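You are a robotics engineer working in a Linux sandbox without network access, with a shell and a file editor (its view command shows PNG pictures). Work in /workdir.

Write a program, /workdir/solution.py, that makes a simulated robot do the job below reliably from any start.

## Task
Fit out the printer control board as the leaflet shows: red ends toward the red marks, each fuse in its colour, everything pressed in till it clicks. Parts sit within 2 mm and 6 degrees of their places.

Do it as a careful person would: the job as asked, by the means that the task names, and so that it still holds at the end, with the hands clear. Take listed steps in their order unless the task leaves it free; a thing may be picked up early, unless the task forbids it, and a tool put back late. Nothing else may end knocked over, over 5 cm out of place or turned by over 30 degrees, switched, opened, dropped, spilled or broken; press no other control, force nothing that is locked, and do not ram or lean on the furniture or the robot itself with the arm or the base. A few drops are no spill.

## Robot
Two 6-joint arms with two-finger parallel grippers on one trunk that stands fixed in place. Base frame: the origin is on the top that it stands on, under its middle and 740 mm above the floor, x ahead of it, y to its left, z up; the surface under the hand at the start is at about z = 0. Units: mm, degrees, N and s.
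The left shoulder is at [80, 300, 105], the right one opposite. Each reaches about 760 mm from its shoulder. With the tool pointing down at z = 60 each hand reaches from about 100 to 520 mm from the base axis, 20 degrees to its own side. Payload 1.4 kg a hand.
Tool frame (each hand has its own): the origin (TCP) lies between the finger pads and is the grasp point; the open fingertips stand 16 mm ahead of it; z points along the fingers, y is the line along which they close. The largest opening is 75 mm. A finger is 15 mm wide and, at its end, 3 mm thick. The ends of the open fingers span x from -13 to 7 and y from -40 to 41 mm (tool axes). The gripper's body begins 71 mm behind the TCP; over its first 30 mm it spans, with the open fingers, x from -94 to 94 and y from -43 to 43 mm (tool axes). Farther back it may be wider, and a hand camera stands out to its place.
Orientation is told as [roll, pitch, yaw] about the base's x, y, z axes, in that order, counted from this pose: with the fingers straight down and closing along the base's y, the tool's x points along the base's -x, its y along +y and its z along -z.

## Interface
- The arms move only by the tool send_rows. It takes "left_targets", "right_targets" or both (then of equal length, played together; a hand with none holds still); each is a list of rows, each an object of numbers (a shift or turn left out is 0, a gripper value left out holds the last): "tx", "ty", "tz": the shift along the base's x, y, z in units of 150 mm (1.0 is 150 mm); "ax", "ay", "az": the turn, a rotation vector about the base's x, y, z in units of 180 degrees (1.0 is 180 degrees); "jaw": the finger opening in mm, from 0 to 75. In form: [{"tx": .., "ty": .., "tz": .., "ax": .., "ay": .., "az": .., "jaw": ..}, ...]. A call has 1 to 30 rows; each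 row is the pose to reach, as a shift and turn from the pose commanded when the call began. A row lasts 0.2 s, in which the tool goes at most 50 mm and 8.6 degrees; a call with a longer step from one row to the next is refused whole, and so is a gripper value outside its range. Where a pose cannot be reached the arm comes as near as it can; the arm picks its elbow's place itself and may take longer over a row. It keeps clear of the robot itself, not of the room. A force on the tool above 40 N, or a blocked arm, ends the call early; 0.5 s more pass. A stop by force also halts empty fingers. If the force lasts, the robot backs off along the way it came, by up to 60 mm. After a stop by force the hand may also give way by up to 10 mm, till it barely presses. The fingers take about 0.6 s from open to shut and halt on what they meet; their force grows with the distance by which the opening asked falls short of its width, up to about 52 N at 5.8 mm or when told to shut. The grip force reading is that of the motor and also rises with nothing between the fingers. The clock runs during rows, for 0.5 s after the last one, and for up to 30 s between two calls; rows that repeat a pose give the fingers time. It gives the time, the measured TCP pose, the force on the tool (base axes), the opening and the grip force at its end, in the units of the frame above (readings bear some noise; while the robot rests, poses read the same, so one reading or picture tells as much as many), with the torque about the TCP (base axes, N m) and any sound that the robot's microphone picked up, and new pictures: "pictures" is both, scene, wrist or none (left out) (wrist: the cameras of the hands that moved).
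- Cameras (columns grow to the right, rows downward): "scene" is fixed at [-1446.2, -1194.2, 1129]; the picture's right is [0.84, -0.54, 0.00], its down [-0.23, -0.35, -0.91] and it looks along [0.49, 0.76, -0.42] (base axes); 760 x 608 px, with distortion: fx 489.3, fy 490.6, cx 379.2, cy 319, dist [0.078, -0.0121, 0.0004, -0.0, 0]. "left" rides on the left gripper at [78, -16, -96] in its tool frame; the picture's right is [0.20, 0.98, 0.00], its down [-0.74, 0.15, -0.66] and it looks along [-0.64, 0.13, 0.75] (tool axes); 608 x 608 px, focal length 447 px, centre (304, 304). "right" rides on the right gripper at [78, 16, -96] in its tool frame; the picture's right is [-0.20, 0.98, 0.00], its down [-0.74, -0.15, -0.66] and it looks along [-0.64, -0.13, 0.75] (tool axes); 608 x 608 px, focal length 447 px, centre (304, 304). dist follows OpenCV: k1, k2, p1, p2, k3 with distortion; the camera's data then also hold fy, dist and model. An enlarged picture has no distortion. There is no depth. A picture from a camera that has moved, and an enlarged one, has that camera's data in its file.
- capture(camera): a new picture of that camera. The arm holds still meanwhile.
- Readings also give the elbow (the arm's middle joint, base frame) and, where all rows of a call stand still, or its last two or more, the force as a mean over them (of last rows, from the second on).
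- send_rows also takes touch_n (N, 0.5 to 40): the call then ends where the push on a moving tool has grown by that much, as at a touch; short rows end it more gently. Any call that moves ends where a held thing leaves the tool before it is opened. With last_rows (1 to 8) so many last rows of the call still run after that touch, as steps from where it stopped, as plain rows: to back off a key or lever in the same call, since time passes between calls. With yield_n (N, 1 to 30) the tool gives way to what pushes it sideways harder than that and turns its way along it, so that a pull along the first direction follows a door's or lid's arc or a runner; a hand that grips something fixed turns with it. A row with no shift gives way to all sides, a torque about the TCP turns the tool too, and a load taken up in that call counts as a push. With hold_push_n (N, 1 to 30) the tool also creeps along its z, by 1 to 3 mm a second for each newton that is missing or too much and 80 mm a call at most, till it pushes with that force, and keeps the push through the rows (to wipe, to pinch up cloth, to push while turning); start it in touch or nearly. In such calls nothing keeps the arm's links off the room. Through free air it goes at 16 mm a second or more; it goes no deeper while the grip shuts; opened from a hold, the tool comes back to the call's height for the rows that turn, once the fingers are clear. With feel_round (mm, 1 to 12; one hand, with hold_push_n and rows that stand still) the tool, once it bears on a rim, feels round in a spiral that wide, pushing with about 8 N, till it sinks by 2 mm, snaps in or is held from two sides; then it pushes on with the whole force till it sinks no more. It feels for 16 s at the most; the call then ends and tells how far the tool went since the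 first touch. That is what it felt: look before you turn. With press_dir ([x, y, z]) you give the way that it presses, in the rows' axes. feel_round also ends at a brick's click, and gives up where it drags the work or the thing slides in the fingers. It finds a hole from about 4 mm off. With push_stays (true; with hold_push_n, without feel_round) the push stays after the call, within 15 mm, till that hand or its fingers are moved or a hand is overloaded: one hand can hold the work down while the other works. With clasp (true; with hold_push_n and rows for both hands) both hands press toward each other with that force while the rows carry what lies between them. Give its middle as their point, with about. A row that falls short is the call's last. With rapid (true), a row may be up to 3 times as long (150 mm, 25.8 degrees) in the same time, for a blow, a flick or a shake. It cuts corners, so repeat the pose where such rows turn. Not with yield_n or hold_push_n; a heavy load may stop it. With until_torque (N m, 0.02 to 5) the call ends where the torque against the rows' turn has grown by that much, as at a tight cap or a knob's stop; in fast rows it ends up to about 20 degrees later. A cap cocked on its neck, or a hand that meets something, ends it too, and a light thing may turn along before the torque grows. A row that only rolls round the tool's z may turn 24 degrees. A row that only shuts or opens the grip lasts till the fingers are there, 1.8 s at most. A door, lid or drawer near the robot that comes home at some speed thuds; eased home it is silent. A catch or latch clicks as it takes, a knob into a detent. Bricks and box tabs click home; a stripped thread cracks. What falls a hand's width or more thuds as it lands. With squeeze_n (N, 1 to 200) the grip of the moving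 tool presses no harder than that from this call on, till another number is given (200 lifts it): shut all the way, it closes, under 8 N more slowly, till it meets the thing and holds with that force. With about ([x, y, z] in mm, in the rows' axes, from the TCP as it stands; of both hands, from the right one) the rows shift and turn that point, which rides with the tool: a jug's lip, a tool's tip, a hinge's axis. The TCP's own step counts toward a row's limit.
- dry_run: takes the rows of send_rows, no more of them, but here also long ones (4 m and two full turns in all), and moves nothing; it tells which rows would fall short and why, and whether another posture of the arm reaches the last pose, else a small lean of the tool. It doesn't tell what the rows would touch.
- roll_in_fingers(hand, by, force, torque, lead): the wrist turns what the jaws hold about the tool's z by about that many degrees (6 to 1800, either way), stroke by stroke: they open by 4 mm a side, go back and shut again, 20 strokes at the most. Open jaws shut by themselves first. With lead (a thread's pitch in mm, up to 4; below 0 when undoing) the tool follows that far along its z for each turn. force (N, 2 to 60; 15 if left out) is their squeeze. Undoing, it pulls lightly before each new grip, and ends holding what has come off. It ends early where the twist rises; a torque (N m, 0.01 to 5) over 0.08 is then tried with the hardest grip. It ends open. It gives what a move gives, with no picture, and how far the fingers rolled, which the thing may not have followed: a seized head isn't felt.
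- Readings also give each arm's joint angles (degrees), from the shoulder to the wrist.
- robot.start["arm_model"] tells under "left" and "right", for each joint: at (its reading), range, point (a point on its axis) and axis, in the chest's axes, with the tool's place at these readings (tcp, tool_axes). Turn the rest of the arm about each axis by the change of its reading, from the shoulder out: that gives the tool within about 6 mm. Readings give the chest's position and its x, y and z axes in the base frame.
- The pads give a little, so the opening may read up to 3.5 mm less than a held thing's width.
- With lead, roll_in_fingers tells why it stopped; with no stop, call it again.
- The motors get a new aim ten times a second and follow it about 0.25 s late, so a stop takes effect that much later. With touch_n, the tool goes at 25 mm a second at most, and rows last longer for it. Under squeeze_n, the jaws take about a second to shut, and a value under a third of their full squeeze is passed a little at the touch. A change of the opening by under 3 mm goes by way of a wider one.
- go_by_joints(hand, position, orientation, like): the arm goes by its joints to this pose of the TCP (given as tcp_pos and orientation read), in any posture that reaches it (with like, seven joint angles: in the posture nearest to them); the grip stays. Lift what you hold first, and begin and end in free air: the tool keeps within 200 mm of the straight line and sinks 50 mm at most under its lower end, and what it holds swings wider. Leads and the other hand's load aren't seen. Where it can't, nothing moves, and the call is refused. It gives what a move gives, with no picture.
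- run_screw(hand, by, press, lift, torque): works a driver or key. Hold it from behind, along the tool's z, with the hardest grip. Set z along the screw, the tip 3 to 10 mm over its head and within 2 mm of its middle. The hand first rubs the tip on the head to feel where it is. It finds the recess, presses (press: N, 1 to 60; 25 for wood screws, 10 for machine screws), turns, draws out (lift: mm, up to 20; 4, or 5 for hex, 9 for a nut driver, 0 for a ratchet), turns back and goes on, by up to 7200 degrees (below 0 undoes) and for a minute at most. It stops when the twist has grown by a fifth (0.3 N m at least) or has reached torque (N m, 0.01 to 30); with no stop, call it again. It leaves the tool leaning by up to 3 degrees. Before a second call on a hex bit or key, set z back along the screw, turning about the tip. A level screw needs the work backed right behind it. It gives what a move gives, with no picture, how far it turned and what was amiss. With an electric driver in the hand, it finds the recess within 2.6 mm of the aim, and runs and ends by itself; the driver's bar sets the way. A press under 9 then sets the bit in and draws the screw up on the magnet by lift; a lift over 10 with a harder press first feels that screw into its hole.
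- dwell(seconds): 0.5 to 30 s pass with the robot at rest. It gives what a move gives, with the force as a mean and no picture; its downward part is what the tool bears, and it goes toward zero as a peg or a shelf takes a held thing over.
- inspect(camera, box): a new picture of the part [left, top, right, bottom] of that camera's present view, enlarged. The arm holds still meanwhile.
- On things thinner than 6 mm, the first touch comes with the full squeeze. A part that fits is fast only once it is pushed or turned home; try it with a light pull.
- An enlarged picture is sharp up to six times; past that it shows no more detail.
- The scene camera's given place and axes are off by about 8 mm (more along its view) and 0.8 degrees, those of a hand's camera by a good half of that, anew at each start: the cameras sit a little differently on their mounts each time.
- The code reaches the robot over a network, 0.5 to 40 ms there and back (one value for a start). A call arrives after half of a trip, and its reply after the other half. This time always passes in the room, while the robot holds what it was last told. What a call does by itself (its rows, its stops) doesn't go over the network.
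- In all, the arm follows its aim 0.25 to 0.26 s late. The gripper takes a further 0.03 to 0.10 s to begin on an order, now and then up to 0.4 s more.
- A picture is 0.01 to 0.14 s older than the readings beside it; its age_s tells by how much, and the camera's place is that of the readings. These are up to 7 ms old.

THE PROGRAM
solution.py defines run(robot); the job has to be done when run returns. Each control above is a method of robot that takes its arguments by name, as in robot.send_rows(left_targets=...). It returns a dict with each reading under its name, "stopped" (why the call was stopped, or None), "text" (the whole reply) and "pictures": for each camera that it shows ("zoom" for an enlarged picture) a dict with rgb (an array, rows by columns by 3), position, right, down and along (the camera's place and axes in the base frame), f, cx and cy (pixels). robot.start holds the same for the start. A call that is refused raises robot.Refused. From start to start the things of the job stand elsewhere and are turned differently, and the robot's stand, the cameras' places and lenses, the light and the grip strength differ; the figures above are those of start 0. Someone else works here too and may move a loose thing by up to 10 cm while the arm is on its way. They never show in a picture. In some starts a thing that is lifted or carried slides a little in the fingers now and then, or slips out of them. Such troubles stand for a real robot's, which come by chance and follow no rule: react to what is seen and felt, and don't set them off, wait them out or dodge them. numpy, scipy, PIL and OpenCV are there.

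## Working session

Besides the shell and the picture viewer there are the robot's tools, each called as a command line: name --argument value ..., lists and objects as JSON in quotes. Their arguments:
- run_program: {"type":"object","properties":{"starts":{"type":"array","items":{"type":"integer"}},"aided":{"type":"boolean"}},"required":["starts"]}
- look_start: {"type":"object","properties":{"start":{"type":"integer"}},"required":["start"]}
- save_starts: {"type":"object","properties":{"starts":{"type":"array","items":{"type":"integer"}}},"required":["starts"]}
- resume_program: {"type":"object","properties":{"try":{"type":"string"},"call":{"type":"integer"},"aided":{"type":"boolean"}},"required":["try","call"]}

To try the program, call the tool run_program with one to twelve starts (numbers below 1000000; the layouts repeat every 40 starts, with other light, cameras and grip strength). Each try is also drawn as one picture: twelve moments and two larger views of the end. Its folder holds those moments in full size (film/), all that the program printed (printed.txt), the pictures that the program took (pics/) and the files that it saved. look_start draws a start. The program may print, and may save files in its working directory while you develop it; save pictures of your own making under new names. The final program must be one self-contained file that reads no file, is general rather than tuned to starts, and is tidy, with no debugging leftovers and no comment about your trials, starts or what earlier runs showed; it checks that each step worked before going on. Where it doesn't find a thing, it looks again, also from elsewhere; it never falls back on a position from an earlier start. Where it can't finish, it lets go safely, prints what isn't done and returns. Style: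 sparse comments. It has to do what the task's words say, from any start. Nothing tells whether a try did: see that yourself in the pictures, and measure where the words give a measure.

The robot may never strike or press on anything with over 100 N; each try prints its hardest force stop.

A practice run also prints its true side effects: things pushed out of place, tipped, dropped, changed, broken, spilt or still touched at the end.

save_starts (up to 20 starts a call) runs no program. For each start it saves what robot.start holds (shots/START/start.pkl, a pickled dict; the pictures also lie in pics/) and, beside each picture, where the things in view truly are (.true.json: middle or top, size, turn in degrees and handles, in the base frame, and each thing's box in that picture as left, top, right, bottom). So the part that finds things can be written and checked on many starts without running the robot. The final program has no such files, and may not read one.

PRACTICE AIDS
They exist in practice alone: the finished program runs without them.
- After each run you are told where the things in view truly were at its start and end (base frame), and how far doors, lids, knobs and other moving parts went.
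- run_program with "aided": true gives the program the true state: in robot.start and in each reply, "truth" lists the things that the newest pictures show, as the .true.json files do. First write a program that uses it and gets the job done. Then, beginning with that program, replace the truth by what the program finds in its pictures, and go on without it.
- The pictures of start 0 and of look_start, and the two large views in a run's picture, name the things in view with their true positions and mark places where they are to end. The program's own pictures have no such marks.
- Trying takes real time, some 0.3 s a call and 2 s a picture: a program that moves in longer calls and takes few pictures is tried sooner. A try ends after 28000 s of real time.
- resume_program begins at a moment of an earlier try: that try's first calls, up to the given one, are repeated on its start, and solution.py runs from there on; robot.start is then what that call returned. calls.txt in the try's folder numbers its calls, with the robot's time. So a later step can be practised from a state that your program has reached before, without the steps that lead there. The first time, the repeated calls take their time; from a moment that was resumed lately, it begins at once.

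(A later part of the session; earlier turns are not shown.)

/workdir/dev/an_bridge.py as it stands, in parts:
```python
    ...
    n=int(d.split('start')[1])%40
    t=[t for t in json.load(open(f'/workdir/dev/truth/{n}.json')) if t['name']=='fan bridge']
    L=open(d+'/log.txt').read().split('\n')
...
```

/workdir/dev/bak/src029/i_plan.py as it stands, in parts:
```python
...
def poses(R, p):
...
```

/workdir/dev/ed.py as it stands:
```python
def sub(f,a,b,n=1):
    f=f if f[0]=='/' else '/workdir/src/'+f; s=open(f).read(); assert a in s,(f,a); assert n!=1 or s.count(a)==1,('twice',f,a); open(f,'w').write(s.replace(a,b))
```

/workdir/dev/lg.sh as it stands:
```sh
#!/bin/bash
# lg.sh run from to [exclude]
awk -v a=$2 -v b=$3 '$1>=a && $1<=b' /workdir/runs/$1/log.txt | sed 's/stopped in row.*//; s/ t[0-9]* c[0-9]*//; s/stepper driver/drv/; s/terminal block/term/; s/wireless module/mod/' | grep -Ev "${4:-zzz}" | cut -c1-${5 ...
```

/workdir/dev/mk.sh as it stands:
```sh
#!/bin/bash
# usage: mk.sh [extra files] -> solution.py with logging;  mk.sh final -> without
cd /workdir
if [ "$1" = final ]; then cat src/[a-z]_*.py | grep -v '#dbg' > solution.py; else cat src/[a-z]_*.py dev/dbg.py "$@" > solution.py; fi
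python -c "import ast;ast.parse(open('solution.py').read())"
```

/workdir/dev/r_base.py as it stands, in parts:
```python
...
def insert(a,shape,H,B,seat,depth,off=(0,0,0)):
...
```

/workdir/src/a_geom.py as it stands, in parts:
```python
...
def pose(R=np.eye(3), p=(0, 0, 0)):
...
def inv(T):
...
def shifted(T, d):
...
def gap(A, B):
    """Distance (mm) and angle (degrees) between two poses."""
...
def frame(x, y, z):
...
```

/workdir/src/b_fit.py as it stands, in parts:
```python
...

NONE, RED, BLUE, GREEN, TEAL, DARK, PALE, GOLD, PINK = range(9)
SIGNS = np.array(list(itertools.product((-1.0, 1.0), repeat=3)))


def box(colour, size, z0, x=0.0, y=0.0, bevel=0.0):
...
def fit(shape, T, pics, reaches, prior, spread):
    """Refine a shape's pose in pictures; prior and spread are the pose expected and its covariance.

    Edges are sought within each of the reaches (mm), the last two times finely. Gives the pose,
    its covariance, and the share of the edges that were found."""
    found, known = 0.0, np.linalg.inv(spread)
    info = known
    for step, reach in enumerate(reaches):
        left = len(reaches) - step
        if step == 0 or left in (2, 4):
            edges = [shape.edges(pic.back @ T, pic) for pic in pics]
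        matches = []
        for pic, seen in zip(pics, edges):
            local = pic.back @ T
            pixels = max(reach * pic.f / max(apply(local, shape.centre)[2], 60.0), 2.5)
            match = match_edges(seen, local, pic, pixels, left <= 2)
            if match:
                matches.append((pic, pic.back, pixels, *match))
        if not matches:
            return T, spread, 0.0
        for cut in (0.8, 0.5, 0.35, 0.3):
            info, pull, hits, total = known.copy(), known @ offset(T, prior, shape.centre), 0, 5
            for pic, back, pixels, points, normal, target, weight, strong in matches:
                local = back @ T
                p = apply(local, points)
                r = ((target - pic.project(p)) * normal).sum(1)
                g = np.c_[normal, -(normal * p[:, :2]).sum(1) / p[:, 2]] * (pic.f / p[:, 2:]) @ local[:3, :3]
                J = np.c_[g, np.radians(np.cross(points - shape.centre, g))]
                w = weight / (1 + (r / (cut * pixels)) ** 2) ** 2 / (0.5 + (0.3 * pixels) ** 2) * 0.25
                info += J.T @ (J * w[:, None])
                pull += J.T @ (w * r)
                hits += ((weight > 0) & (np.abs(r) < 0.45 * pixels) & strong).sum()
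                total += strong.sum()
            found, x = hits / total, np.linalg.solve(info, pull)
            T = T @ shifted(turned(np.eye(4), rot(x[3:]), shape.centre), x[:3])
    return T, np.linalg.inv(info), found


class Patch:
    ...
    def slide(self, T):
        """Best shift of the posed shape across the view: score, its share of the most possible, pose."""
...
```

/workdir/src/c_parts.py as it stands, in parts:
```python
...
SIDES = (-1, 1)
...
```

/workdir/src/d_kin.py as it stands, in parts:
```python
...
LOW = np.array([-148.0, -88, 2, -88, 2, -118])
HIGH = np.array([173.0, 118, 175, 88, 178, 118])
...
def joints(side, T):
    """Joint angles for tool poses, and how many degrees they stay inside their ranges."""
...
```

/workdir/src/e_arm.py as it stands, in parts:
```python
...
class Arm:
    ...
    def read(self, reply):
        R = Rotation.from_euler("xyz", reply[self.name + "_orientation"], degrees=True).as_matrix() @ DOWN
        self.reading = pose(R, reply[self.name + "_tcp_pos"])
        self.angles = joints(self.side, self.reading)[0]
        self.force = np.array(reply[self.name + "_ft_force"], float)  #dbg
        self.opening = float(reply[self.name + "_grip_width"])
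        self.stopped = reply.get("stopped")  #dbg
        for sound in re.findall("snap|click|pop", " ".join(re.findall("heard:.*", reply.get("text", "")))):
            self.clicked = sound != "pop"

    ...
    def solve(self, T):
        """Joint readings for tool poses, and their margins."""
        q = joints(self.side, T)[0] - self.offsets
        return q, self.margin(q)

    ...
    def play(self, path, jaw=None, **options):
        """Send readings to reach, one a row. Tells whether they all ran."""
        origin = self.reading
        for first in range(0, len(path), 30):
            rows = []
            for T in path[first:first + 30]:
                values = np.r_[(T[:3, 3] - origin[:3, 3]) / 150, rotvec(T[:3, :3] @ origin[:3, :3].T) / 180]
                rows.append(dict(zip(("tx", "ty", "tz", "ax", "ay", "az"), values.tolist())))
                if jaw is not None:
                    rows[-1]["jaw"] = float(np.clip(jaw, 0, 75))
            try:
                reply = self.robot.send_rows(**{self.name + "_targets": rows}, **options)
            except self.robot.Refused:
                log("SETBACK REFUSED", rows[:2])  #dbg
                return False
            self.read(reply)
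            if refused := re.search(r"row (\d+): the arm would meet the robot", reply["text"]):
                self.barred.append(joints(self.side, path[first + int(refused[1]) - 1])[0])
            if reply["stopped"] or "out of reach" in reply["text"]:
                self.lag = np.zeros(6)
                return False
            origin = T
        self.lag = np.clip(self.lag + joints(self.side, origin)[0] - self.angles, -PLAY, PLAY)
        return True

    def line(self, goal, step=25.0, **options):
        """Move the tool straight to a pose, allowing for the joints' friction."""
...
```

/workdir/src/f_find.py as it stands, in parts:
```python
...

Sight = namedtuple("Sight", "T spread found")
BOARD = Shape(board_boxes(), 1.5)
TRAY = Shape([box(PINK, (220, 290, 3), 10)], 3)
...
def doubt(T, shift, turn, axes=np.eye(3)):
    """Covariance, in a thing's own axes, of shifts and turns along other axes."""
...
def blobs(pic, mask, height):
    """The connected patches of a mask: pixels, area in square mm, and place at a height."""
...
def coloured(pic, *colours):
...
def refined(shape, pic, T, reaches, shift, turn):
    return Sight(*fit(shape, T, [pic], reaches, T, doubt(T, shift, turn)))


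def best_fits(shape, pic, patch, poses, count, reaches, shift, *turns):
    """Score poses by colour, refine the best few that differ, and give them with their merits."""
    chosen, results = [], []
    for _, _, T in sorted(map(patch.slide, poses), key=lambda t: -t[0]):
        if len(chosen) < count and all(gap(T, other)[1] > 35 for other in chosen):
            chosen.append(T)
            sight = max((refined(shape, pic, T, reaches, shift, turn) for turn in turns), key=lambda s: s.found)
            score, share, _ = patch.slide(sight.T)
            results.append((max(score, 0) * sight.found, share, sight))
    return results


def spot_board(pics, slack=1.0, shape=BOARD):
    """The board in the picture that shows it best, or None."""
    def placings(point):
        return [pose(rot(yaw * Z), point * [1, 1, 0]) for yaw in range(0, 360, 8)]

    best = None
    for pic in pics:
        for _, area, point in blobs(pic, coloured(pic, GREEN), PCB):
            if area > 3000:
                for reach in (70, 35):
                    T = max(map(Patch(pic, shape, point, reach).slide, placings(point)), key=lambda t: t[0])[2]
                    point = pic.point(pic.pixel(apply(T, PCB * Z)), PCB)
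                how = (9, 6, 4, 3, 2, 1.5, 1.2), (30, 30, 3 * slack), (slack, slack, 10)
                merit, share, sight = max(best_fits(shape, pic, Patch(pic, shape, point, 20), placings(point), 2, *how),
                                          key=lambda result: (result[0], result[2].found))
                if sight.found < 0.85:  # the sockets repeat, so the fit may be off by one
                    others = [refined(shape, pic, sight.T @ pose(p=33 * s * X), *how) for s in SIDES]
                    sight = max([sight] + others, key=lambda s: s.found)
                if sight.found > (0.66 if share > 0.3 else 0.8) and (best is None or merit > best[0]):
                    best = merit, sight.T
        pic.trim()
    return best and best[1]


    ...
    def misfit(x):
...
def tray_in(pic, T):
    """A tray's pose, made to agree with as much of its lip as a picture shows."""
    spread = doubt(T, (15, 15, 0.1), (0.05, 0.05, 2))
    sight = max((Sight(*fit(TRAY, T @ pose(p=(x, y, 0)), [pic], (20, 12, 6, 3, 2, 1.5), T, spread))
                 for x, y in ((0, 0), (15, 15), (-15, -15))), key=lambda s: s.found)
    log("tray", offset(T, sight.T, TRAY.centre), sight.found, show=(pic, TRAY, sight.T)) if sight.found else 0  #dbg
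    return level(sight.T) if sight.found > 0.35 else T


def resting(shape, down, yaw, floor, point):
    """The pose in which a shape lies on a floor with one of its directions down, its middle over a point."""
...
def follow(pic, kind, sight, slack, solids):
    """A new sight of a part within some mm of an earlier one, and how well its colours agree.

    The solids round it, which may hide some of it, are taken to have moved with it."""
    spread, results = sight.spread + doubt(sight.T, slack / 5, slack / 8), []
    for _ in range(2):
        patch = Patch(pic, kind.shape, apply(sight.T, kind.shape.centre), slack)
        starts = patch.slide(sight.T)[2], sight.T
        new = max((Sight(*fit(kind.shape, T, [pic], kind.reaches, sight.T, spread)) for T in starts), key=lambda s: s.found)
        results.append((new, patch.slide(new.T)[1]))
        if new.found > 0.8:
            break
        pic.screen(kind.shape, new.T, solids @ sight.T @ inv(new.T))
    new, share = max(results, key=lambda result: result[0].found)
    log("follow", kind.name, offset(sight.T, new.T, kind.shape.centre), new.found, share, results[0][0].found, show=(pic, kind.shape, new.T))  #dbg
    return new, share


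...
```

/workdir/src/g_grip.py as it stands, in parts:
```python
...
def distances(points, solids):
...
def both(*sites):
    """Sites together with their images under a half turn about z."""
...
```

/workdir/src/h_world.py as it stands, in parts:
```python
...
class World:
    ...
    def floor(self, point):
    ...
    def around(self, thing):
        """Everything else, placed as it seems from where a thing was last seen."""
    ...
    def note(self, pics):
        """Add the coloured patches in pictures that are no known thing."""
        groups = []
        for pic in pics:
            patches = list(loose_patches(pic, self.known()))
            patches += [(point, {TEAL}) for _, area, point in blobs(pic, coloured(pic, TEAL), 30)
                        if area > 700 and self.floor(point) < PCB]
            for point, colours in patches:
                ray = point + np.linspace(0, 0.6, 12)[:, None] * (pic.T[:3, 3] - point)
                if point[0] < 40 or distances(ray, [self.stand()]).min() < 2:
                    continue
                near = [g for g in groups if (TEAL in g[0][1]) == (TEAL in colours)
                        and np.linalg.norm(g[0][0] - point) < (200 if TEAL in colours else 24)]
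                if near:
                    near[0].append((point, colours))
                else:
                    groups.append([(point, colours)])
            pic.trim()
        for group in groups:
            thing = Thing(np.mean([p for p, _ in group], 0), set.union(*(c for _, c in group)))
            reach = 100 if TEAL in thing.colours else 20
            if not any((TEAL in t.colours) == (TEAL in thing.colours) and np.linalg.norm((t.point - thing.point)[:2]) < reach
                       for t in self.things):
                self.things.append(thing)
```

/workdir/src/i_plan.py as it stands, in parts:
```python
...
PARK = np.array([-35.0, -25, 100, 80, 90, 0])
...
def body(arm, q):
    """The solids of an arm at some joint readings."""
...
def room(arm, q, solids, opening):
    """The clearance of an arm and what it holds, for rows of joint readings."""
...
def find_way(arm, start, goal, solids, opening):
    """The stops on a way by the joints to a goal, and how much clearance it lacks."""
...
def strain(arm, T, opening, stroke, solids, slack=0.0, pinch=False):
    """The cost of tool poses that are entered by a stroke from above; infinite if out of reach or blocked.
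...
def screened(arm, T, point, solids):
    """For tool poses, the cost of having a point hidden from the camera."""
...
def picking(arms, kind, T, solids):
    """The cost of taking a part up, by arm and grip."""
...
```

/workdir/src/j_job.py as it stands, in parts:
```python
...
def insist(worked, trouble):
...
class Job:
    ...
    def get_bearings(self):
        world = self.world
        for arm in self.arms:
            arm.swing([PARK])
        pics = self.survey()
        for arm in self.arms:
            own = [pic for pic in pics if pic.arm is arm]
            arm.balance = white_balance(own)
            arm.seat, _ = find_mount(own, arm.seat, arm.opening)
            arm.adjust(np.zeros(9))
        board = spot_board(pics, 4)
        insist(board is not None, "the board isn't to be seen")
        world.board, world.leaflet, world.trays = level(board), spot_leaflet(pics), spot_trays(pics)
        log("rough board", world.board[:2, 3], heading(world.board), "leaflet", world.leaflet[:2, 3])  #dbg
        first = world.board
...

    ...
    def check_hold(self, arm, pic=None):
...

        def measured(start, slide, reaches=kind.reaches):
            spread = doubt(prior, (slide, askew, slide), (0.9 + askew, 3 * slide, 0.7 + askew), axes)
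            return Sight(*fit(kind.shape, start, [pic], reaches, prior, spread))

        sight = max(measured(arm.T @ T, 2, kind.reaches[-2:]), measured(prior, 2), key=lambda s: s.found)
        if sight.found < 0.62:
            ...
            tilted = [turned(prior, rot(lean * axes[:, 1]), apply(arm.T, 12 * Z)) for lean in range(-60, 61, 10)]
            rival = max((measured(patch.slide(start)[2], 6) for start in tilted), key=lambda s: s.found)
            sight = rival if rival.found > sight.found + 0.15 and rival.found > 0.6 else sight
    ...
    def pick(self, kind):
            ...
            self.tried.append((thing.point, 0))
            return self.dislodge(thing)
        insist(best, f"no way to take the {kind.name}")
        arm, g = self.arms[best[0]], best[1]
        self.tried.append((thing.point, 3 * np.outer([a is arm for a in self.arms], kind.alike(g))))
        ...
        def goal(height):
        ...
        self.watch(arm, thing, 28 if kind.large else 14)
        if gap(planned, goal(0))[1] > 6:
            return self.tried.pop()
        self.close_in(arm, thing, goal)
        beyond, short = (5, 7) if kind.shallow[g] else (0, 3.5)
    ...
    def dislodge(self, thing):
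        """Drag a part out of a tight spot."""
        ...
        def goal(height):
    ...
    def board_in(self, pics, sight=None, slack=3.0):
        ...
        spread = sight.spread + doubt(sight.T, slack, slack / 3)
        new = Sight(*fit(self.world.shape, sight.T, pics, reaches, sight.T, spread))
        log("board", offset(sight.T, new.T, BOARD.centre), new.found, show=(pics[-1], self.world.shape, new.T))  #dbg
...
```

```bash
cd /workdir && dev/lg.sh 043_start162 325 366 | cut -c1-150; cat dev/an_seat.py; OMP_NUM_THREADS=1 python dev/an_seat.py '04[123]*' | tail -30
```

```text
325 follow blue fuse [-1.9 -1.5 -2.6 -0.3 -2.6 -0.8] 0.94 0.81 0.94
327 follow blue fuse [ 0.1 2.2 -0.1 0. -0.6 -0.1] 0.92 0.76 0.92
330 follow blue fuse [-0.3 0.2 -0.2 0. 0.2 0.1] 0.91 0.73 0.91
330 down [-0.1 -0.2 0.3] 
331 grasp blue fuse 17.70 19.10 [ 0.1 0.6 0.4 -0.1 0. -0.1]
334 hold blue fuse 17.70 [ 0.2 0.1 -0. -0.4 0.5 -0.1] 0.86
334 STEP pass left 6.95 23
334 meeting 1 0 [259.3 -75.2 95.8]
337 hold blue fuse 17.70 [ 0. -0. -0. 0. -0. 0.] 0.90
338 follow blue fuse [ 2.3 1. 2.2 0.7 -0. 0. ] 0.85 0.53 0.74
340 follow blue fuse [ 0.1 1.6 1. 1. 0.2 -0.2] 0.88 0.48 0.76
347 grasp blue fuse 3.70 5.00 [ 0.3 -0.8 0.6 0. 0. -0.1]
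351 hold blue fuse 3.70 [ 1.5 -0.6 -0.8 -0.1 1.9 -1. ] 0.76
351 STEP seat right 0.76 [-46. -27. 41.6]
353 hold blue fuse 3.70 [ 0.6 0. -1. -0.2 0.5 0.1] 0.78
354 board [ 0.6 0.2 -0.3 -0.1 0.2 0.1] 0.79
357 hold blue fuse 3.70 [ 0.7 0.1 -1.3 -0.1 -1.6 0.2] 0.76
357 board [-1.3 1.2 0.1 -0.1 -0.1 0.4] 0.78
359 aim [ 0.1 -0.4 -0.1 0.1 0.1 0. ]
360 ! () 
360 pushed  [-1.6 -3.3 6.3] [-1.4 -3.8 -0.4]
363 SETBACK the blue fuse has slipped out (None None)
import sys,glob,re,collections
import numpy as np
tot=collections.defaultdict(collections.Counter); first=[]
for d in sorted(sum((glob.glob('/workdir/runs/'+a) for a in sys.argv[1:]),[])):
    kind=None; seq=''; L=open(d+'/log.txt').read().split('\n'); det=[]; prev=''
    for l in L:
        w=l.split()
        if len(w)<4: continue
        if w[3]=='hold': kind=w[4]+('' if w[4] not in('blue','red') else ''); width=float(w[6])
        if w[3]=='follow' and 'PICK' in prev: first.append(np.linalg.norm([float(x) for x in re.search(r'\[(.*?)\]',l)[1].split()[:3]]))
        if w[3] in('pushed','felt'):
            seq+=w[3][0].upper() if w[4]=='click' else w[3][0]; det.append(re.search(r'\[(.*?)\]',l)[0])
        if w[3]=='home':
            tot[kind.replace('blue','fuse').replace('red','fuse')][seq]+=1
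            if len(seq)>2: print(d[-11:],w[0],kind,width,seq,*det)
            seq='';det=[]
        prev=l
for k,v in tot.items(): print(k,dict(v))
print('first follow',np.percentile(first,[50,75,90,95,99,100]).round(1))
42_start140 466 wireless 25.9 pppF [-0.9 -0.6 5.8] [-1.1 0.2 5.9] [-1.5 0.4 6.3] [-2.2 -0.3 2.1]
42_start142 467 wireless 26.0 pppF [-0.8 -0.6 7. ] [ 0.1 -1. 7.2] [ 0.2 -0.2 7.2] [-0.9 0.5 -0.6]
42_start147 662 fan 43.2 pfpfpfpfpfpfpfppfpfpfpfP [-0.5 -0.9 9. ] [ 2.6 -0.1 5. ] [-0. -2.4 9.8] [ 0.8 -3.7 7.2] [-2.9 -3.8 13. ] [-1.9 -4.6 4.6] [ 0.2 -0.9 4.9] [ 0.9 -2.6 2. ] [-5.9 -5.5 9.2] [-6.4 -6.8 7.2] [-0.2 -1. 11.2] [ 0.9 -3.1 8.7] [-0. -0.7 8.7] [-0.1 -1.1 0.8] [ 0. -0.9 10.7] [-0.2 0.5 14.5] [-0.2 -0.7 12.3] [-0. -1. 9.4] [0.3 2. 4.2] [-0.9 -1. 11.3] [-0.7 -1.4 8.5] [-0.9 -1. 11.7] [-0.8 -1.9 9.8] [0.3 0.5 0.2]
42_start148 332 blue 4.0 pppfpfpfpF [-0.8 -1.4 6.3] [-0.7 -1.9 6. ] [-0.5 -0.7 6.9] [-0.3 -4. 6. ] [-0.2 -0.7 6.1] [-0.7 -4.6 5.2] [ 0.4 -0.6 6.8] [-0.6 -2.8 5.7] [-0.2 -0.9 5.6] [-0.9 2.5 -0.4]
42_start148 415 red 3.9 ppF [-0.6 -0.6 6.7] [-0.6 -0.4 3.5] [-0.8 -0.5 -0.4]
42_start148 539 wireless 25.9 pppfpF [-0.4 0.5 5.2] [-0.8 0.3 6.3] [0.4 0.1 4.5] [ 1.6 0.8 -1.6] [-0.1 0.3 8.9] [-2.7 1.1 -0. ]
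42_start149 380 red 4.0 ppF [ 0.1 -0.8 6.8] [0.2 0.7 3.3] [-0.7 0.1 -1.1]
42_start153 318 blue 4.4 ppF [ 0. -0.3 6.6] [-0.8 -0.7 2.5] [-1.3 0.1 0. ]
42_start153 374 red 4.0 ppF [-0.7 0.6 5. ] [-0.7 -0.2 3.7] [-1.3 -0.4 -0.5]
42_start155 383 terminal 19.3 ppP [0.8 0.3 6.5] [-0.1 0.1 10.9] [ 0.3 1.7 -2.1]
42_start155 461 wireless 20.9 ppP [ 0.1 -0. 8.3] [-0.1 0.3 5.6] [-0.5 -0.3 2.6]
43_start162 548 blue 4.1 pppF [-1.6 -3.3 6.3] [ 0. -0. 6.1] [-0. -0.5 3. ] [-0.7 -0.7 -1.2]
43_start168 204 stepper 9.5 ppP [-0.4 0.1 7.7] [-1.2 1.8 4.7] [0.9 0.1 0.9]
43_start168 415 blue 3.9 pppfpF [1.4 0.3 7.8] [1. 0.4 5.7] [0.5 0.3 6.5] [-6.9 -0.5 -0.8] [-0.1 -0.1 4.4] [-5. -0.6 -0.3]
43_start169 414 red 4.2 ppF [-0.1 -0.6 8.4] [2.1 0.6 0.7] [ 2.3 1.3 -2.3]
43_start169 518 wireless 12.6 pfpF [-0.5 -3.4 -1.7] [-2.5 -2.2 -3.1] [ 0.8 -0.2 4. ] [ 0.5 -0.5 1. ]
43_start174 559 wireless 25.8 ppF [-0.5 0.1 5.6] [-0.6 0.6 4.3] [-0.3 0.1 0.1]
43_start183 330 blue 4.0 ppF [ 0.1 -0.5 7.4] [ 0.6 -0.1 2.5] [ 0.4 0.3 -1.1]
43_start183 410 red 4.3 ppF [ 0.7 -0.3 6.8] [0.1 0.5 4.4] [ 0.1 0.4 -0.7]
43_start186 314 blue 4.3 ppF [1.2 0.1 6.9] [-0.2 -0.2 1.9] [-0.3 0.3 -1.6]
43_start186 390 red 4.1 ppP [-0.1 -0.1 5.7] [-0.7 0.4 5.9] [-1.2 0.1 2.4]
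43_start191 429 red 4.0 ppF [0.4 0.4 6.6] [0.9 0.1 1.7] [-0.3 0.4 -1. ]
43_start198 443 red 4.4 ppF [-0.7 0.6 4.5] [0.1 0.2 3.1] [ 0.1 -0. -2.1]
43_start199 360 blue 4.3 pppF [-1.3 -0.5 5.8] [-0. 0.3 7.6] [-0.4 -0.9 1.8] [-0.5 -0.3 -0.4]
stepper {'P': 161, 'pppF': 1, 'pF': 1, 'pP': 15, 'ppP': 2}
fuse {'pF': 26, 'P': 22, 'ppP': 3, 'ppF': 12, 'pppF': 4, 'pppfpfpfpF': 1, 'pppfpF': 1, 'pP': 2}
terminal {'P': 62, 'pfP': 1, 'pP': 4, 'ppP': 1, 'pF': 1}
wireless {'pppF': 3, 'pF': 20, 'P': 2, 'ppF': 3, 'pP': 3, 'pppfpF': 1, 'ppP': 1, 'pfpF': 1}
fan {'P': 30, 'pF': 3, 'pfpfpfpfpfpfpfppfpfpfpfP': 1, 'pP': 1}
first follow [ 2.9  4.3  6.4  8.1 11.7 15.6]
```

```bash
cd /workdir && dev/mk.sh final && cp solution.py /tmp/final.py && dev/mk.sh && awk 'length>120{print FILENAME":"FNR": "length}' /tmp/final.py | wc -l; for f in src/*.py; do grep -v '#dbg' $f | awk -v f=$f 'length>120{print f": "length": "$0}'; done; cat src/a_geom.py src/d_kin.py; python -m pyflakes /tmp/final.py 2>&1 | head
```

```text
18
src/e_arm.py: 121:         self.seat = inv(self.reading) @ pose(frame(camera["right"], camera["down"], camera["along"]), camera["position"])
src/f_find.py: 126:             results += [(*r, kind) for r in best_fits(shape, pic, patch, poses, 4, kind.reaches, (9, 9, 2.5), 15, (1, 1, 15))]
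src/f_find.py: 124:         new = max((Sight(*fit(kind.shape, T, [pic], kind.reaches, sight.T, spread)) for T in starts), key=lambda s: s.found)
src/f_find.py: 129:         masks = [mask for mask, area, p in blobs(pic, coloured(pic, TEAL), 30) if area > 400 and np.linalg.norm(p - point) < 200]
src/g_grip.py: 121:         for k, normal, sign, base in ((1, -X, -1, 0), (2, X, 1, 0), (3, -s * Y, -1, least / 2), (4, s * Y, 1, most / 2)):
src/g_grip.py: 124:     bridge += both(((70, 0, 42), Z, Y, 44, 3, False), ((74, 0, 32), -Y, Z, 4, 3, False), ((-74, 0, 32), -Y, Z, 4, 3, False))
src/g_grip.py: 121:             Kind("terminal block", terminal_boxes(), GREEN, [(-8, -30), (31, -30)], 0.5, 8, True, [-Z, Y, -Y], terminal),
src/h_world.py: 128:             rims = [box(PINK, (4, 290, 13), 0, s * 108) for s in SIDES] + [box(PINK, (220, 4, 13), 0, y=s * 143) for s in SIDES]
src/h_world.py: 125:             if not any((TEAL in t.colours) == (TEAL in thing.colours) and np.linalg.norm((t.point - thing.point)[:2]) < reach
src/i_plan.py: 128:     start = np.array([strain(arm, T, opening, 14, solids, 2, True) + dislike + screened(arm, T, point, solids) for arm in arms])
src/i_plan.py: 126:     points = np.array([[x, y, world.floor(np.array([x, y, 0.0]))] for x in range(140, 460, 20) for y in range(-340, 341, 20)])
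src/i_plan.py: 121:     merit = np.minimum(distances(points + 45 * Z, solids).min(0), 45) - 0.05 * np.hypot(points[:, 0] - 280, points[:, 1])
src/i_plan.py: 125:             T = np.array([resting(kind.shape, down, yaw, spot[2], spot) for down in kind.rests for yaw in range(0, 360, 30)])
src/i_plan.py: 126:         if np.linalg.norm(a[:, None] - b, axis=2).min() > 150 and min(room(arm, q, solids, 35).min() for arm, q in pair) > 25:
src/i_plan.py: 125:             ways = [find_way(arm, PARK, q[1], solids + body(other, p[0]), 35) for (arm, q), (other, p) in (pair, pair[::-1])]
src/j_job.py: 123:             gaps = [np.linalg.norm(t.point - thing.point) for t in world.things if t.kind is thing.kind and t is not thing]
src/j_job.py: 127:         insist(arm.solve(goal(14))[1] > 0 and arm.line(goal(height + 3), touch_n=18), "the hand met something on its way down")
src/j_job.py: 123:             options.append((thing, picking(self.arms, kind, thing.sight.T, world.around(thing)) + sum(failures), failures))
import itertools
import re
from collections import namedtuple
from functools import cached_property, lru_cache

import cv2
import numpy as np
from scipy.optimize import least_squares
from scipy.sparse.csgraph import dijkstra
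from scipy.spatial.transform import Rotation

X, Y, Z = np.eye(3)
DOWN = np.diag([-1.0, 1.0, -1.0])


# ---------------------------------------------------------------- geometry

def unit(v):
    return v / (np.linalg.norm(v, axis=-1, keepdims=True) + 1e-12)


def rot(v):
    """Rotation matrix of a rotation vector in degrees."""
    return cv2.Rodrigues(np.radians(np.asarray(v, float)))[0]


def rotvec(R):
    return Rotation.from_matrix(R).as_rotvec(degrees=True)


def angle(a, b):
    return float(np.degrees(np.arccos(np.clip(unit(a) @ unit(b), -1, 1))))


def turn_onto(a, b):
    axis = np.cross(a, b)
    if np.linalg.norm(axis) < 1e-6:
        axis = np.cross(a, X if abs(a[0]) < 0.9 else Y)
    return rot(unit(axis) * angle(a, b))


def pose(R=np.eye(3), p=(0, 0, 0)):
    T = np.zeros(R.shape[:-2] + (4, 4))
    T[..., :3, :3], T[..., :3, 3], T[..., 3, 3] = R, p, 1
    return T


def inv(T):
    return pose(T[:3, :3].T, -T[:3, :3].T @ T[:3, 3])


def apply(T, points):
    return np.asarray(points, float) @ T[:3, :3].T + T[:3, 3]


def shifted(T, d):
    return pose(T[..., :3, :3], T[..., :3, 3] + d)


def turned(T, R, about):
    return pose(R @ T[:3, :3], about + R @ (T[:3, 3] - about))


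def gap(A, B):
    """Distance (mm) and angle (degrees) between two poses."""
    return (float(np.linalg.norm(A[:3, 3] - B[:3, 3])),
            float(np.linalg.norm(rotvec(A[:3, :3] @ B[:3, :3].T))))


def blend(A, B, s):
    return pose(rot(s * rotvec(B[:3, :3] @ A[:3, :3].T)) @ A[:3, :3], A[:3, 3] + s * (B[:3, 3] - A[:3, 3]))


def frame(x, y, z):
    u, _, vt = np.linalg.svd(np.array([x, y, z], float).T)
    return u @ vt


def heading(T):
    return float(np.degrees(np.arctan2(T[1, 0], T[0, 0])))


# ---------------------------------------------------------------- arm and gripper

LOW = np.array([-148.0, -88, 2, -88, 2, -118])
HIGH = np.array([173.0, 118, 175, 88, 178, 118])
PLAY = np.array([0.06, 0.15, 0.06, 0.2, 0.27, 0.3])  # how far each joint trails its command
AHEAD = np.array([[0.0, 0, 1], [0, 1, 0], [-1, 0, 0]])
UPPER, FORE, WRIST, HAND = 264.0, np.array([245.05, 0, 60.05]), 74.0, np.array([166.3, 0, -44.0])
# Cross-sections of a finger in tool axes: z, least and greatest x, inner and outer face.
FINGER = np.array([[16, -5, 4.4, 0, 1.2], [14.5, -7.6, 6.1, 0, 2.5], [-10.4, -29.4, 5.2, 0.55, 7.6],
                   [-25, -38.9, 5.6, 1.8, 13.3], [-45, -43.5, 4.9, 3, 22.3], [-54, -63, 5, 3.5, 25],
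                   [-62, -95, 5, 3.5, 26]])


def spin(axis, degrees):
    a = np.radians(degrees)
    R = np.zeros(np.shape(a) + (3, 3))
    i, j = (axis + 1) % 3, (axis + 2) % 3
    R[..., axis, axis] = 1
    R[..., i, i] = R[..., j, j] = np.cos(a)
    R[..., j, i], R[..., i, j] = np.sin(a), -np.sin(a)
    return R


def links(side, q):
    """Tool poses and the places of shoulder, elbow and both wrist joints, for rows of joint angles."""
    q = np.moveaxis(np.asarray(q, float), -1, 0)
    base = spin(2, -side * q[0])
    shoulder = np.array([60.0, 300.0 * side, 105.1]) + base @ (20 * X)
    elbow = shoulder + base @ spin(1, q[1]) @ (UPPER * Z)
    wrist = elbow + base @ spin(1, q[1] + q[2] - 90) @ FORE
    R = base @ spin(1, q[1] + q[2] + q[3] - 90)
    knuckle = wrist + R @ (WRIST * X)
    R = R @ spin(2, side * (q[4] - 90)) @ spin(0, -side * q[5])
    return pose(R @ AHEAD, knuckle + R @ HAND), np.stack([shoulder, elbow, wrist, knuckle], -2)


def outreach(q):
    """How far the wrist lies ahead of the first joint's axis. Near that axis the arm loses its way."""
    upper, fore, wrist = np.radians(np.cumsum(np.moveaxis(q, -1, 0)[1:4], 0))
    return 20 + UPPER * np.sin(upper) + FORE[0] * np.sin(fore) - FORE[2] * np.cos(fore) + WRIST * np.sin(wrist)


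def joints(side, T):
    """Joint angles for tool poses, and how many degrees they stay inside their ranges."""
    R = T[..., :3, :3] @ AHEAD.T
    w = T[..., :3, 3] - R @ HAND - [60.0, 300.0 * side, 105.1]
    turn = np.degrees(np.arctan2(w[..., 1], w[..., 0]))
    M = spin(2, -turn) @ R
    pitch = np.arctan2(-M[..., 2, 0], M[..., 0, 0])
    r = np.hypot(w[..., 0], w[..., 1]) - 20 - WRIST * np.cos(pitch)
    z = w[..., 2] + WRIST * np.sin(pitch)
    fore = np.linalg.norm(FORE)
    stretch = (r * r + z * z - UPPER ** 2 - fore ** 2) / (2 * UPPER * fore)
    bend = np.arccos(np.clip(stretch, -1, 1))
    q2 = np.degrees(np.arctan2(r, z) - np.arctan2(fore * np.sin(bend), UPPER + fore * np.cos(bend)))
    q3 = np.degrees(bend + np.arctan2(FORE[2], FORE[0]))
    q = np.stack([-side * turn, q2, q3, np.degrees(pitch) + 90 - q2 - q3,
                  90 + side * np.degrees(np.arcsin(np.clip(M[..., 1, 0], -1, 1))),
                  -side * np.degrees(np.arctan2(-M[..., 1, 2], M[..., 1, 1]))], -1)
    return q, np.minimum(np.minimum(q - LOW, HIGH - q).min(-1), np.degrees(bend) - 15)


def finger_outlines(pic, tool, opening, sections=FINGER):
    """Convex outlines in the picture that together cover both fingers of a tool posed in the camera."""
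    outlines = []
    for s in SIDES:
        corners = [[[x, s * (opening / 2 + y), z] for x in (x0, x1) for y in (inner, outer)]
                   for z, x0, x1, inner, outer in sections]
        uv = pic.project(apply(tool, corners)).astype(np.float32)
        outlines += [cv2.convexHull(uv[k:k + 2].reshape(-1, 2))[:, 0] for k in range(len(uv) - 1)]
    return outlines


def find_mount(pics, mount, opening):
    """The camera's true pose in the tool frame, from the outline of the dark, open fingers."""
    light = cv2.GaussianBlur(np.max([p.rgb.max(2) for p in pics], 0).astype(np.float32), (0, 0), 0.7)
    level = cv2.threshold(light.astype(np.uint8), 0, 1, cv2.THRESH_OTSU)[0]
    dark = cv2.morphologyEx((light < 0.85 * level).astype(np.uint8), cv2.MORPH_OPEN, np.ones((3, 3)))
    edge = np.vstack([c[:, 0] for c in cv2.findContours(dark, cv2.RETR_LIST, cv2.CHAIN_APPROX_NONE)[0]])
    edge = edge[(edge[:, 1] > 150) & (edge[:, 1] < 380) & (edge[:, 0] > 8) & (edge[:, 0] < 600)][::2]
    slope = np.dstack([cv2.Sobel(light, cv2.CV_32F, 1, 0), cv2.Sobel(light, cv2.CV_32F, 0, 1)])
    across, ts = unit(slope[edge[:, 1], edge[:, 0]]), np.arange(-3, 3.1, 0.25)
    w = np.linalg.norm(sample(slope, edge[:, None] + ts[:, None] * across[:, None]), axis=2) ** 4 + 1e-9
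    edge = edge + across * (w @ ts / w.sum(1))[:, None]

    def misfit(shift, points=edge):
        outside = []
        for outline in finger_outlines(pics[0], inv(shifted(mount, shift)), opening, FINGER[:5]):
            normal = unit(np.roll(outline, -1, 0) - outline)[:, ::-1] * [1, -1]
            outside.append((points @ normal.T - (outline * normal).sum(1)).max(1))
        return np.min(outside, 0)

    shift = min(np.array(list(itertools.product(range(-15, 16, 5), range(-8, 9, 4), range(-18, 19, 6))), float),
                key=lambda t: np.minimum(np.abs(misfit(t, edge[::5])), 8).sum())
    for scale in (5, 2, 0.7):
        shift = least_squares(misfit, shift, loss="cauchy", f_scale=scale,
                              jac=lambda t: np.array([misfit(t + 0.02 * e) - misfit(t) for e in np.eye(3)]).T / 0.02).x
    return shifted(mount, shift), int((np.abs(misfit(shift)) < 1.5).sum())
python3.13: No module named pyflakes
```

```bash
cd /workdir && grep -n "joints(" src/*.py | grep -v "def joints"; cat > /tmp/e6.py <<'EOF'
import sys,re; sys.path.insert(0,'/workdir/dev')
from ed import sub
sub('d_kin.py','''    """Joint angles for tool poses, and how many degrees they stay inside their ranges."""''','''    """Joint angles for tool poses."""''')
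sub('d_kin.py','''    q = np.stack([-side * turn, q2, q3, np.degrees(pitch) + 90 - q2 - q3,
                  90 + side * np.degrees(np.arcsin(np.clip(M[..., 1, 0], -1, 1))),
                  -side * np.degrees(np.arctan2(-M[..., 1, 2], M[..., 1, 1]))], -1)
    return q, np.minimum(np.minimum(q - LOW, HIGH - q).min(-1), np.degrees(bend) - 15)
''','''    return np.stack([-side * turn, q2, q3, np.degrees(pitch) + 90 - q2 - q3,
                     90 + side * np.degrees(np.arcsin(np.clip(M[..., 1, 0], -1, 1))),
                     -side * np.degrees(np.arctan2(-M[..., 1, 2], M[..., 1, 1]))], -1)
''')
sub('e_arm.py','joints(self.side, self.reading)[0]','joints(self.side, self.reading)')
sub('e_arm.py','joints(self.side, T)[0]','joints(self.side, T)')
sub('e_arm.py','int(refused[1]) - 1])[0])','int(refused[1]) - 1]))')
sub('e_arm.py','joints(self.side, origin)[0]','joints(self.side, origin)')
sub('d_kin.py','return shifted(mount, shift), int((np.abs(misfit(shift)) < 1.5).sum())','return shifted(mount, shift)')
sub('j_job.py','arm.seat, _ = find_mount','arm.seat = find_mount')
sub('e_arm.py','''        self.seat = inv(self.reading) @ pose(frame(camera["right"], camera["down"], camera["along"]), camera["position"])
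''','''        axes = frame(camera["right"], camera["down"], camera["along"])
        self.seat = inv(self.reading) @ pose(axes, camera["position"])
''')
sub('f_find.py','''            results += [(*r, kind) for r in best_fits(shape, pic, patch, poses, 4, kind.reaches, (9, 9, 2.5), 15, (1, 1, 15))]
''','''            fits = best_fits(shape, pic, patch, poses, 4, kind.reaches, (9, 9, 2.5), 15, (1, 1, 15))
            results += [(*result, kind) for result in fits]
''')
sub('f_find.py','''        starts = patch.slide(sight.T)[2], sight.T
        new = max((Sight(*fit(kind.shape, T, [pic], kind.reaches, sight.T, spread)) for T in starts), key=lambda s: s.found)
''','''        new = clearest(fit(kind.shape, T, [pic], kind.reaches, sight.T, spread)
                       for T in (patch.slide(sight.T)[2], sight.T))
''')
# fit gives a Sight
sub('b_fit.py','''NONE, RED, BLUE, GREEN, TEAL, DARK, PALE, GOLD, PINK = range(9)
''','''NONE, RED, BLUE, GREEN, TEAL, DARK, PALE, GOLD, PINK = range(9)
Sight = namedtuple("Sight", "T spread found")  # a pose, its covariance, and the share of the edges that were found
''')
sub('f_find.py','''Sight = namedtuple("Sight", "T spread found")
''','')
sub('b_fit.py','''    Edges are sought within each of the reaches (mm), the last two times finely. Gives the pose,
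    its covariance, and the share of the edges that were found."""''','''    Edges are sought within each of the reaches (mm), the last two times finely."""''')
sub('b_fit.py','return T, spread, 0.0','return Sight(T, spread, 0.0)')
sub('b_fit.py','''    return T, np.linalg.inv(info), found
''','''    return Sight(T, np.linalg.inv(info), found)


def clearest(sights):
    return max(sights, key=lambda sight: sight.found)
''')
sub('f_find.py','return Sight(*fit(shape, T, [pic], reaches, T, doubt(T, shift, turn)))','return fit(shape, T, [pic], reaches, T, doubt(T, shift, turn))')
sub('f_find.py','sight = max((refined(shape, pic, T, reaches, shift, turn) for turn in turns), key=lambda s: s.found)','sight = clearest(refined(shape, pic, T, reaches, shift, turn) for turn in turns)')
sub('f_find.py','sight = max([sight] + others, key=lambda s: s.found)','sight = clearest([sight] + others)')
sub('f_find.py','''    sight = max((Sight(*fit(TRAY, T @ pose(p=(x, y, 0)), [pic], (20, 12, 6, 3, 2, 1.5), T, spread))
                 for x, y in ((0, 0), (15, 15), (-15, -15))), key=lambda s: s.found)
''','''    sight = clearest(fit(TRAY, T @ pose(p=(d, d, 0)), [pic], (20, 12, 6, 3, 2, 1.5), T, spread) for d in (0, 15, -15))
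''')
sub('j_job.py','return Sight(*fit(kind.shape, start, [pic], reaches, prior, spread))','return fit(kind.shape, start, [pic], reaches, prior, spread)')
sub('j_job.py','sight = max(measured(arm.T @ T, 2, kind.reaches[-2:]), measured(prior, 2), key=lambda s: s.found)','sight = clearest([measured(arm.T @ T, 2, kind.reaches[-2:]), measured(prior, 2)])')
sub('j_job.py','rival = max((measured(patch.slide(start)[2], 6) for start in tilted), key=lambda s: s.found)','rival = clearest(measured(patch.slide(start)[2], 6) for start in tilted)')
sub('j_job.py','new = Sight(*fit(self.world.shape, sight.T, pics, reaches, sight.T, spread))','new = fit(self.world.shape, sight.T, pics, reaches, sight.T, spread)')
sub('f_find.py','''        masks = [mask for mask, area, p in blobs(pic, coloured(pic, TEAL), 30) if area > 400 and np.linalg.norm(p - point) < 200]
''','''        masks = [mask for mask, area, p in blobs(pic, coloured(pic, TEAL), 30)
                 if area > 400 and np.linalg.norm(p - point) < 200]
''')
sub('g_grip.py','''        for k, normal, sign, base in ((1, -X, -1, 0), (2, X, 1, 0), (3, -s * Y, -1, least / 2), (4, s * Y, 1, most / 2)):
''','''        for k, normal, base in ((1, -X, 0), (2, X, 0), (3, -s * Y, least / 2), (4, s * Y, most / 2)):
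            sign = (-1) ** k
''')
sub('g_grip.py','''    bridge += both(((70, 0, 42), Z, Y, 44, 3, False), ((74, 0, 32), -Y, Z, 4, 3, False), ((-74, 0, 32), -Y, Z, 4, 3, False))
''','''    bridge += both(((70, 0, 42), Z, Y, 44, 3, False),
                   ((74, 0, 32), -Y, Z, 4, 3, False), ((-74, 0, 32), -Y, Z, 4, 3, False))
''')
sub('g_grip.py','''[(-8, -30), (31, -30)], 0.5, 8, True, [-Z, Y, -Y], terminal),''','''[(-8, -30), (31, -30)], 0.5, 8, True,
                 [-Z, Y, -Y], terminal),''')
sub('h_world.py','''            rims = [box(PINK, (4, 290, 13), 0, s * 108) for s in SIDES] + [box(PINK, (220, 4, 13), 0, y=s * 143) for s in SIDES]
''','''            rims = [box(PINK, (4, 290, 13), 0, s * 108) for s in SIDES]
            rims += [box(PINK, (220, 4, 13), 0, y=s * 143) for s in SIDES]
''')
sub('h_world.py','''            reach = 100 if TEAL in thing.colours else 20
            if not any((TEAL in t.colours) == (TEAL in thing.colours) and np.linalg.norm((t.point - thing.point)[:2]) < reach
                       for t in self.things):
''','''            large = TEAL in thing.colours
            gaps = [np.linalg.norm((t.point - thing.point)[:2]) for t in self.things if (TEAL in t.colours) == large]
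            if min(gaps, default=np.inf) >= (100 if large else 20):
''')
sub('i_plan.py','''    start = np.array([strain(arm, T, opening, 14, solids, 2, True) + dislike + screened(arm, T, point, solids) for arm in arms])
''','''    start = dislike + [strain(arm, T, opening, 14, solids, 2, True) + screened(arm, T, point, solids) for arm in arms]
''')
sub('i_plan.py','''    points = np.array([[x, y, world.floor(np.array([x, y, 0.0]))] for x in range(140, 460, 20) for y in range(-340, 341, 20)])
''','''    grid = itertools.product(range(140, 460, 20), range(-340, 341, 20))
    points = np.array([[x, y, world.floor(np.array([x, y, 0.0]))] for x, y in grid])
''')
sub('i_plan.py','''    merit = np.minimum(distances(points + 45 * Z, solids).min(0), 45) - 0.05 * np.hypot(points[:, 0] - 280, points[:, 1])
''','''    merit = np.minimum(distances(points + 45 * Z, solids).min(0), 45)
    merit = merit - 0.05 * np.hypot(points[:, 0] - 280, points[:, 1])
''')
sub('i_plan.py','''            T = np.array([resting(kind.shape, down, yaw, spot[2], spot) for down in kind.rests for yaw in range(0, 360, 30)])
''','''            T = np.array([resting(kind.shape, down, yaw, spot[2], spot)
                          for down in kind.rests for yaw in range(0, 360, 30)])
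''')
sub('i_plan.py','''        if np.linalg.norm(a[:, None] - b, axis=2).min() > 150 and min(room(arm, q, solids, 35).min() for arm, q in pair) > 25:
            ways = [find_way(arm, PARK, q[1], solids + body(other, p[0]), 35) for (arm, q), (other, p) in (pair, pair[::-1])]
''','''        apart = np.linalg.norm(a[:, None] - b, axis=2).min()
        if apart > 150 and min(room(arm, q, solids, 35).min() for arm, q in pair) > 25:
            ways = [find_way(arm, PARK, q[1], solids + body(other, p[0]), 35)
                    for (arm, q), (other, p) in (pair, pair[::-1])]
''')
sub('j_job.py','''            gaps = [np.linalg.norm(t.point - thing.point) for t in world.things if t.kind is thing.kind and t is not thing]
''','''            twins = [t for t in world.things if t.kind is thing.kind and t is not thing]
            gaps = [np.linalg.norm(t.point - thing.point) for t in twins]
''')
sub('j_job.py','''        insist(arm.solve(goal(14))[1] > 0 and arm.line(goal(height + 3), touch_n=18), "the hand met something on its way down")
''','''        insist(arm.solve(goal(14))[1] > 0, f"the {thing.kind.name} is out of reach with this grip")
        insist(arm.line(goal(height + 3), touch_n=18), "the hand met something on its way down")
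''')
sub('j_job.py','''            options.append((thing, picking(self.arms, kind, thing.sight.T, world.around(thing)) + sum(failures), failures))
''','''            costs = picking(self.arms, kind, thing.sight.T, world.around(thing))
            options.append((thing, costs + sum(failures), failures))
''')
EOF
python /tmp/e6.py; grep -n "Sight(\*" src/*.py; for f in src/*.py; do grep -v '#dbg' $f | awk -v f=$f 'length>120{print f": "length": "$0}'; done; dev/mk.sh; cat dev/t_plan.py | head -40
```

```text
src/e_arm.py:111:        self.angles = joints(self.side, self.reading)[0]
src/e_arm.py:127:        q = joints(self.side, T)[0] - self.offsets
src/e_arm.py:152:                self.barred.append(joints(self.side, path[first + int(refused[1]) - 1])[0])
src/e_arm.py:157:        self.lag = np.clip(self.lag + joints(self.side, origin)[0] - self.angles, -PLAY, PLAY)
from lib import *
kinds=make_kinds(); K={k.name:k for k in kinds}
import os
if os.path.exists('/tmp/passes.pkl') and os.path.getmtime('/tmp/passes.pkl')>os.path.getmtime('/workdir/src/g_grip.py'):
    for k,p in zip(kinds,pickle.load(open('/tmp/passes.pkl','rb'))): k.__dict__['passes']=p
else: pickle.dump([k.passes for k in kinds],open('/tmp/passes.pkl','wb'))
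def world_of(n):
    w=World(); w.board=tfrom(tr(n,'control board')[0])
    l=tr(n,'control board leaflet')[0]; R=rot([0,0,l['yaw']+90]); w.leaflet=pose(R,np.array([*l['centre'][:2],0])-R@[96,0,0])
    w.trays=[pose(rot([0,0,t['yaw']+90]),[*t['centre'][:2],0]) for nm in('driver tray','fuse tray') for t in tr(n,nm)]
    for k in kinds:
        for t in tr(n,k.name):
            down=-Z if t['tilt']<45 else k.rests[min(1,len(k.rests)-1)]
            T=resting(k.shape,down,t['yaw'],max(t['foot_top_z'][0],0) if not k.large else t['foot_top_z'][1]-44,t['centre'])
            th=Thing(None,[k.colour]); th.seen(k,Sight(T,None,1)); w.things.append(th)
    return w
def arms_of(n):
    s=start_of(0); A=[Arm(Fake(s),h) for h in('left','right')]
    for a in A: a.angles=PARK.copy()
    return A
if __name__=='__main__':
  for n in map(int,sys.argv[1:]):
    w=world_of(n); A=arms_of(n); out=[]; t0=time.time()
    for k in kinds:
        for th in [t for t in w.things if t.kind is k]:
            solids=w.solids(th); R=Routes(w,A,k,solids); st=picking(A,k,th.sight.T,solids)
            b=R.best(st)
            if b is None: d=dragging(A,th,solids); out.append('DRAG %s'%(d and (d[0].name,d[1][:3,2].round(1),d[1][2,1].round(2),round(d[2]),d[3].round()),)); out.append(f'{k.name[:3]}:NONE(pick {np.isfinite(st).sum()} seat {np.isfinite(R.value).sum()}) at {th.point[:2].round()}'); seat=w.free_seats(k)[0]
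            else:
                out.append(f'{k.name[:3]}:{"LR"[b[0]]}{R.steps[b][0][:3]}{(st+R.value)[b]:.0f}'); seat=R.steps[b][1] if R.steps[b][0]=='seat' else w.free_seats(k)[0]
            w.things.remove(th); w.set_seated(w.seated+[(k,seat)])
    print(n,'%.0fs'%(time.time()-t0),' '.join(out),flush=True)
```

```bash
cd /workdir && cat > /tmp/e7.py <<'EOF'
import sys,re; sys.path.insert(0,'/workdir/dev')
from ed import sub
sub('j_job.py','''        if gap(planned, goal(0))[1] > 6:
            return self.tried.pop()
''','''        if gap(planned, goal(0))[1] > 6 or min(arm.solve(goal(height))[1] for height in (0, 14)) <= 0:
            self.tried.pop()
            return
''')
sub('j_job.py','''            return self.dislodge(thing)
''','''            self.dislodge(thing)
            return
''')
EOF
python /tmp/e7.py; dev/mk.sh; OMP_NUM_THREADS=1 python dev/replay.py 043_start160 260 & OMP_NUM_THREADS=1 python dev/t_plan.py 36 39 14; wait; tail -30 /tmp/rp043_start160/log.txt | cut -c1-150
```

```text
36 5s ste:Lsea0 ste:Lsea0 ste:Lsea2 ste:Lpas11 ste:Lsea0 blu:Rput14 DRAG ('right', array([ 0.,  0., -1.]), np.float64(0.0), 0, array([12., 21.,  0.])) red:NONE(pick 0 seat 408) at [ 244. -370.] ter:Rsea1 ter:Lsea0 wir:Rsea2 fan:Rsea1
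39 5s ste:Lsea0 ste:Lsea1 ste:Lput5 ste:Lsea0 ste:Lsea1 blu:Rpas12 red:Rpas13 ter:Rsea1 ter:Lsea0 wir:Rsea3 fan:Lsea0
14 10s ste:Lput5 ste:Lsea2 ste:Lpas17 ste:Lsea1 ste:Lpas14 DRAG ('left', array([ 0.,  0., -1.]), np.float64(0.0), 0, array([ 4., 24.,  0.])) blu:NONE(pick 0 seat 444) at [ 207. -130.] red:Rpas7 ter:Rsea0 ter:Rsea0 wir:Rsea1 fan:Rsea0
115 t218 c60 tray [ 0.22 -0. -0. -0. -0. -0.1 ] 0.94
115 t218 c62 recognise [ 261.64 -244.24 17.73] (terminal block 0.89)
115 t218 c62 identified [ 264.76 -244.25 17.63] (terminal block [-0. 0.01 1. ] 148.11 0.89)
117 t222 c62 identified [ 145.56 -593.9 12. ] None
119 t223 c62 identified [ 133.1 -706.91 12. ] None
119 t223 c62 PICK stepper driver [404.94 353.92 17.03] left 1 10.30 0.00 [ 0. 0. -1.]
122 t230 c62 follow stepper driver [ 1.5 0.51 0.02 -0.27 -0.34 0.29] 0.97 0.55 0.97
124 t232 c62 follow stepper driver [ 0.26 -0.39 -0.09 0.05 -0.02 0.02] 0.98 0.43 0.98
127 t234 c63 follow stepper driver [-1.42 0.37 -0.76 0.12 -0.06 -0.11] 0.94 0.45 0.94
127 t234 c63 down [-1.06 0.92 0.03] None
128 t236 c63 grasp stepper driver 9.50 10.30 [-0.61 0.97 0.33 -0.18 -0.31 -0.43]
131 t237 c63 hold stepper driver 9.50 [ 0.01 -0.06 -0.15 -0.05 -0.27 -0.17] 0.96
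131 t237 c63 STEP seat left 0.00 [-66. 22. 42.1]
133 t241 c63 hold stepper driver 9.50 [-0.19 0.02 0.32 0.1 0.44 -0.05] 0.94
134 t241 c63 board [ 0.04 0.03 0.04 -0.38 -0.06 0.01] 0.90
137 t244 c63 hold stepper driver 9.50 [-0.17 0.03 0.21 0.03 -0.25 -0.01] 0.92
137 t244 c63 board [-0.78 -0.92 -0.21 0.03 -0.01 -0.06] 0.86
139 t245 c63 aim [ 0.06 0.15 1.11 -0.01 0.27 0.24]
140 t247 c63 ! (heard: snap) stopped in row 4 (left hand): the force on the tool changed by as much as was asked; the commanded pose now lies on the r
140 t247 c63 pushed click [-0.25 0.55 0.7 ] [-2.2 3.5 0.8]
141 t248 c63 home [ 0.56 0.85 -0.19] [-3.4 -0.5 9.4]
143 t251 c63 let go 15.40 [ 0.9 -0.4 0.7]
146 t253 c64 board [-0.18 0.09 0.59 0.09 0.08 -0.04] 0.89
146 t253 c64 confirm [-0.06 0.16 0.52 -0.54 0.06 -0.21] 0.87
146 t253 c64 PICK stepper driver [410.23 173.66 11.02] left 1 10.30 0.00 [ 0. 0. -1.]
148 t254 c64 follow stepper driver [-0.71 -0.62 -0.19 -0.48 -0.02 -0.12] 0.93 0.63 0.93
150 t258 c64 follow stepper driver [ 0.11 0.56 -0.37 -0.18 0.05 0. ] 0.88 0.56 0.88
153 t259 c64 follow stepper driver [-0.18 0.45 -0.03 0.03 0.04 -0.01] 0.89 0.55 0.89
153 t259 c64 down [-0.63 -0.62 1.96] None
155 t261 c64 grasp stepper driver 9.20 10.30 [ 0.81 1.5 0.45 0.02 0.15 -0.08]Traceback (most recent call last):
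  File "<string>", line 619, in play
  File "<string>", line 49, in call
  File "/workdir/dev/replay.py", line 22, in call
    if s.i>=len(s.R) or s.i>s.stop or s.R[s.i][0]!=name: raise Diverged(s.i)
                                                         ^^^^^^^^^^^^^^^^^^^
Diverged: 159

During handling of the above exception, another exception occurred:

Traceback (most recent call last):
  File "/workdir/dev/replay.py", line 50, in <module>
    try: run(Replay(d,int(sys.argv[2]) if sys.argv[2:] else 10**9))
         ~~~^^^^^^^^^^^^^^^^^^^^^^^^^^^^^^^^^^^^^^^^^^^^^^^^^^^^^^^
  File "<string>", line 2127, in run
  File "<string>", line 2095, in fit_out
  File "<string>", line 1849, in pick
  File "<string>", line 1859, in draw_out
  File "<string>", line 658, in settle
  File "<string>", line 640, in line
  File "<string>", line 620, in play
TypeError: catching classes that do not inherit from BaseException is not allowed
```

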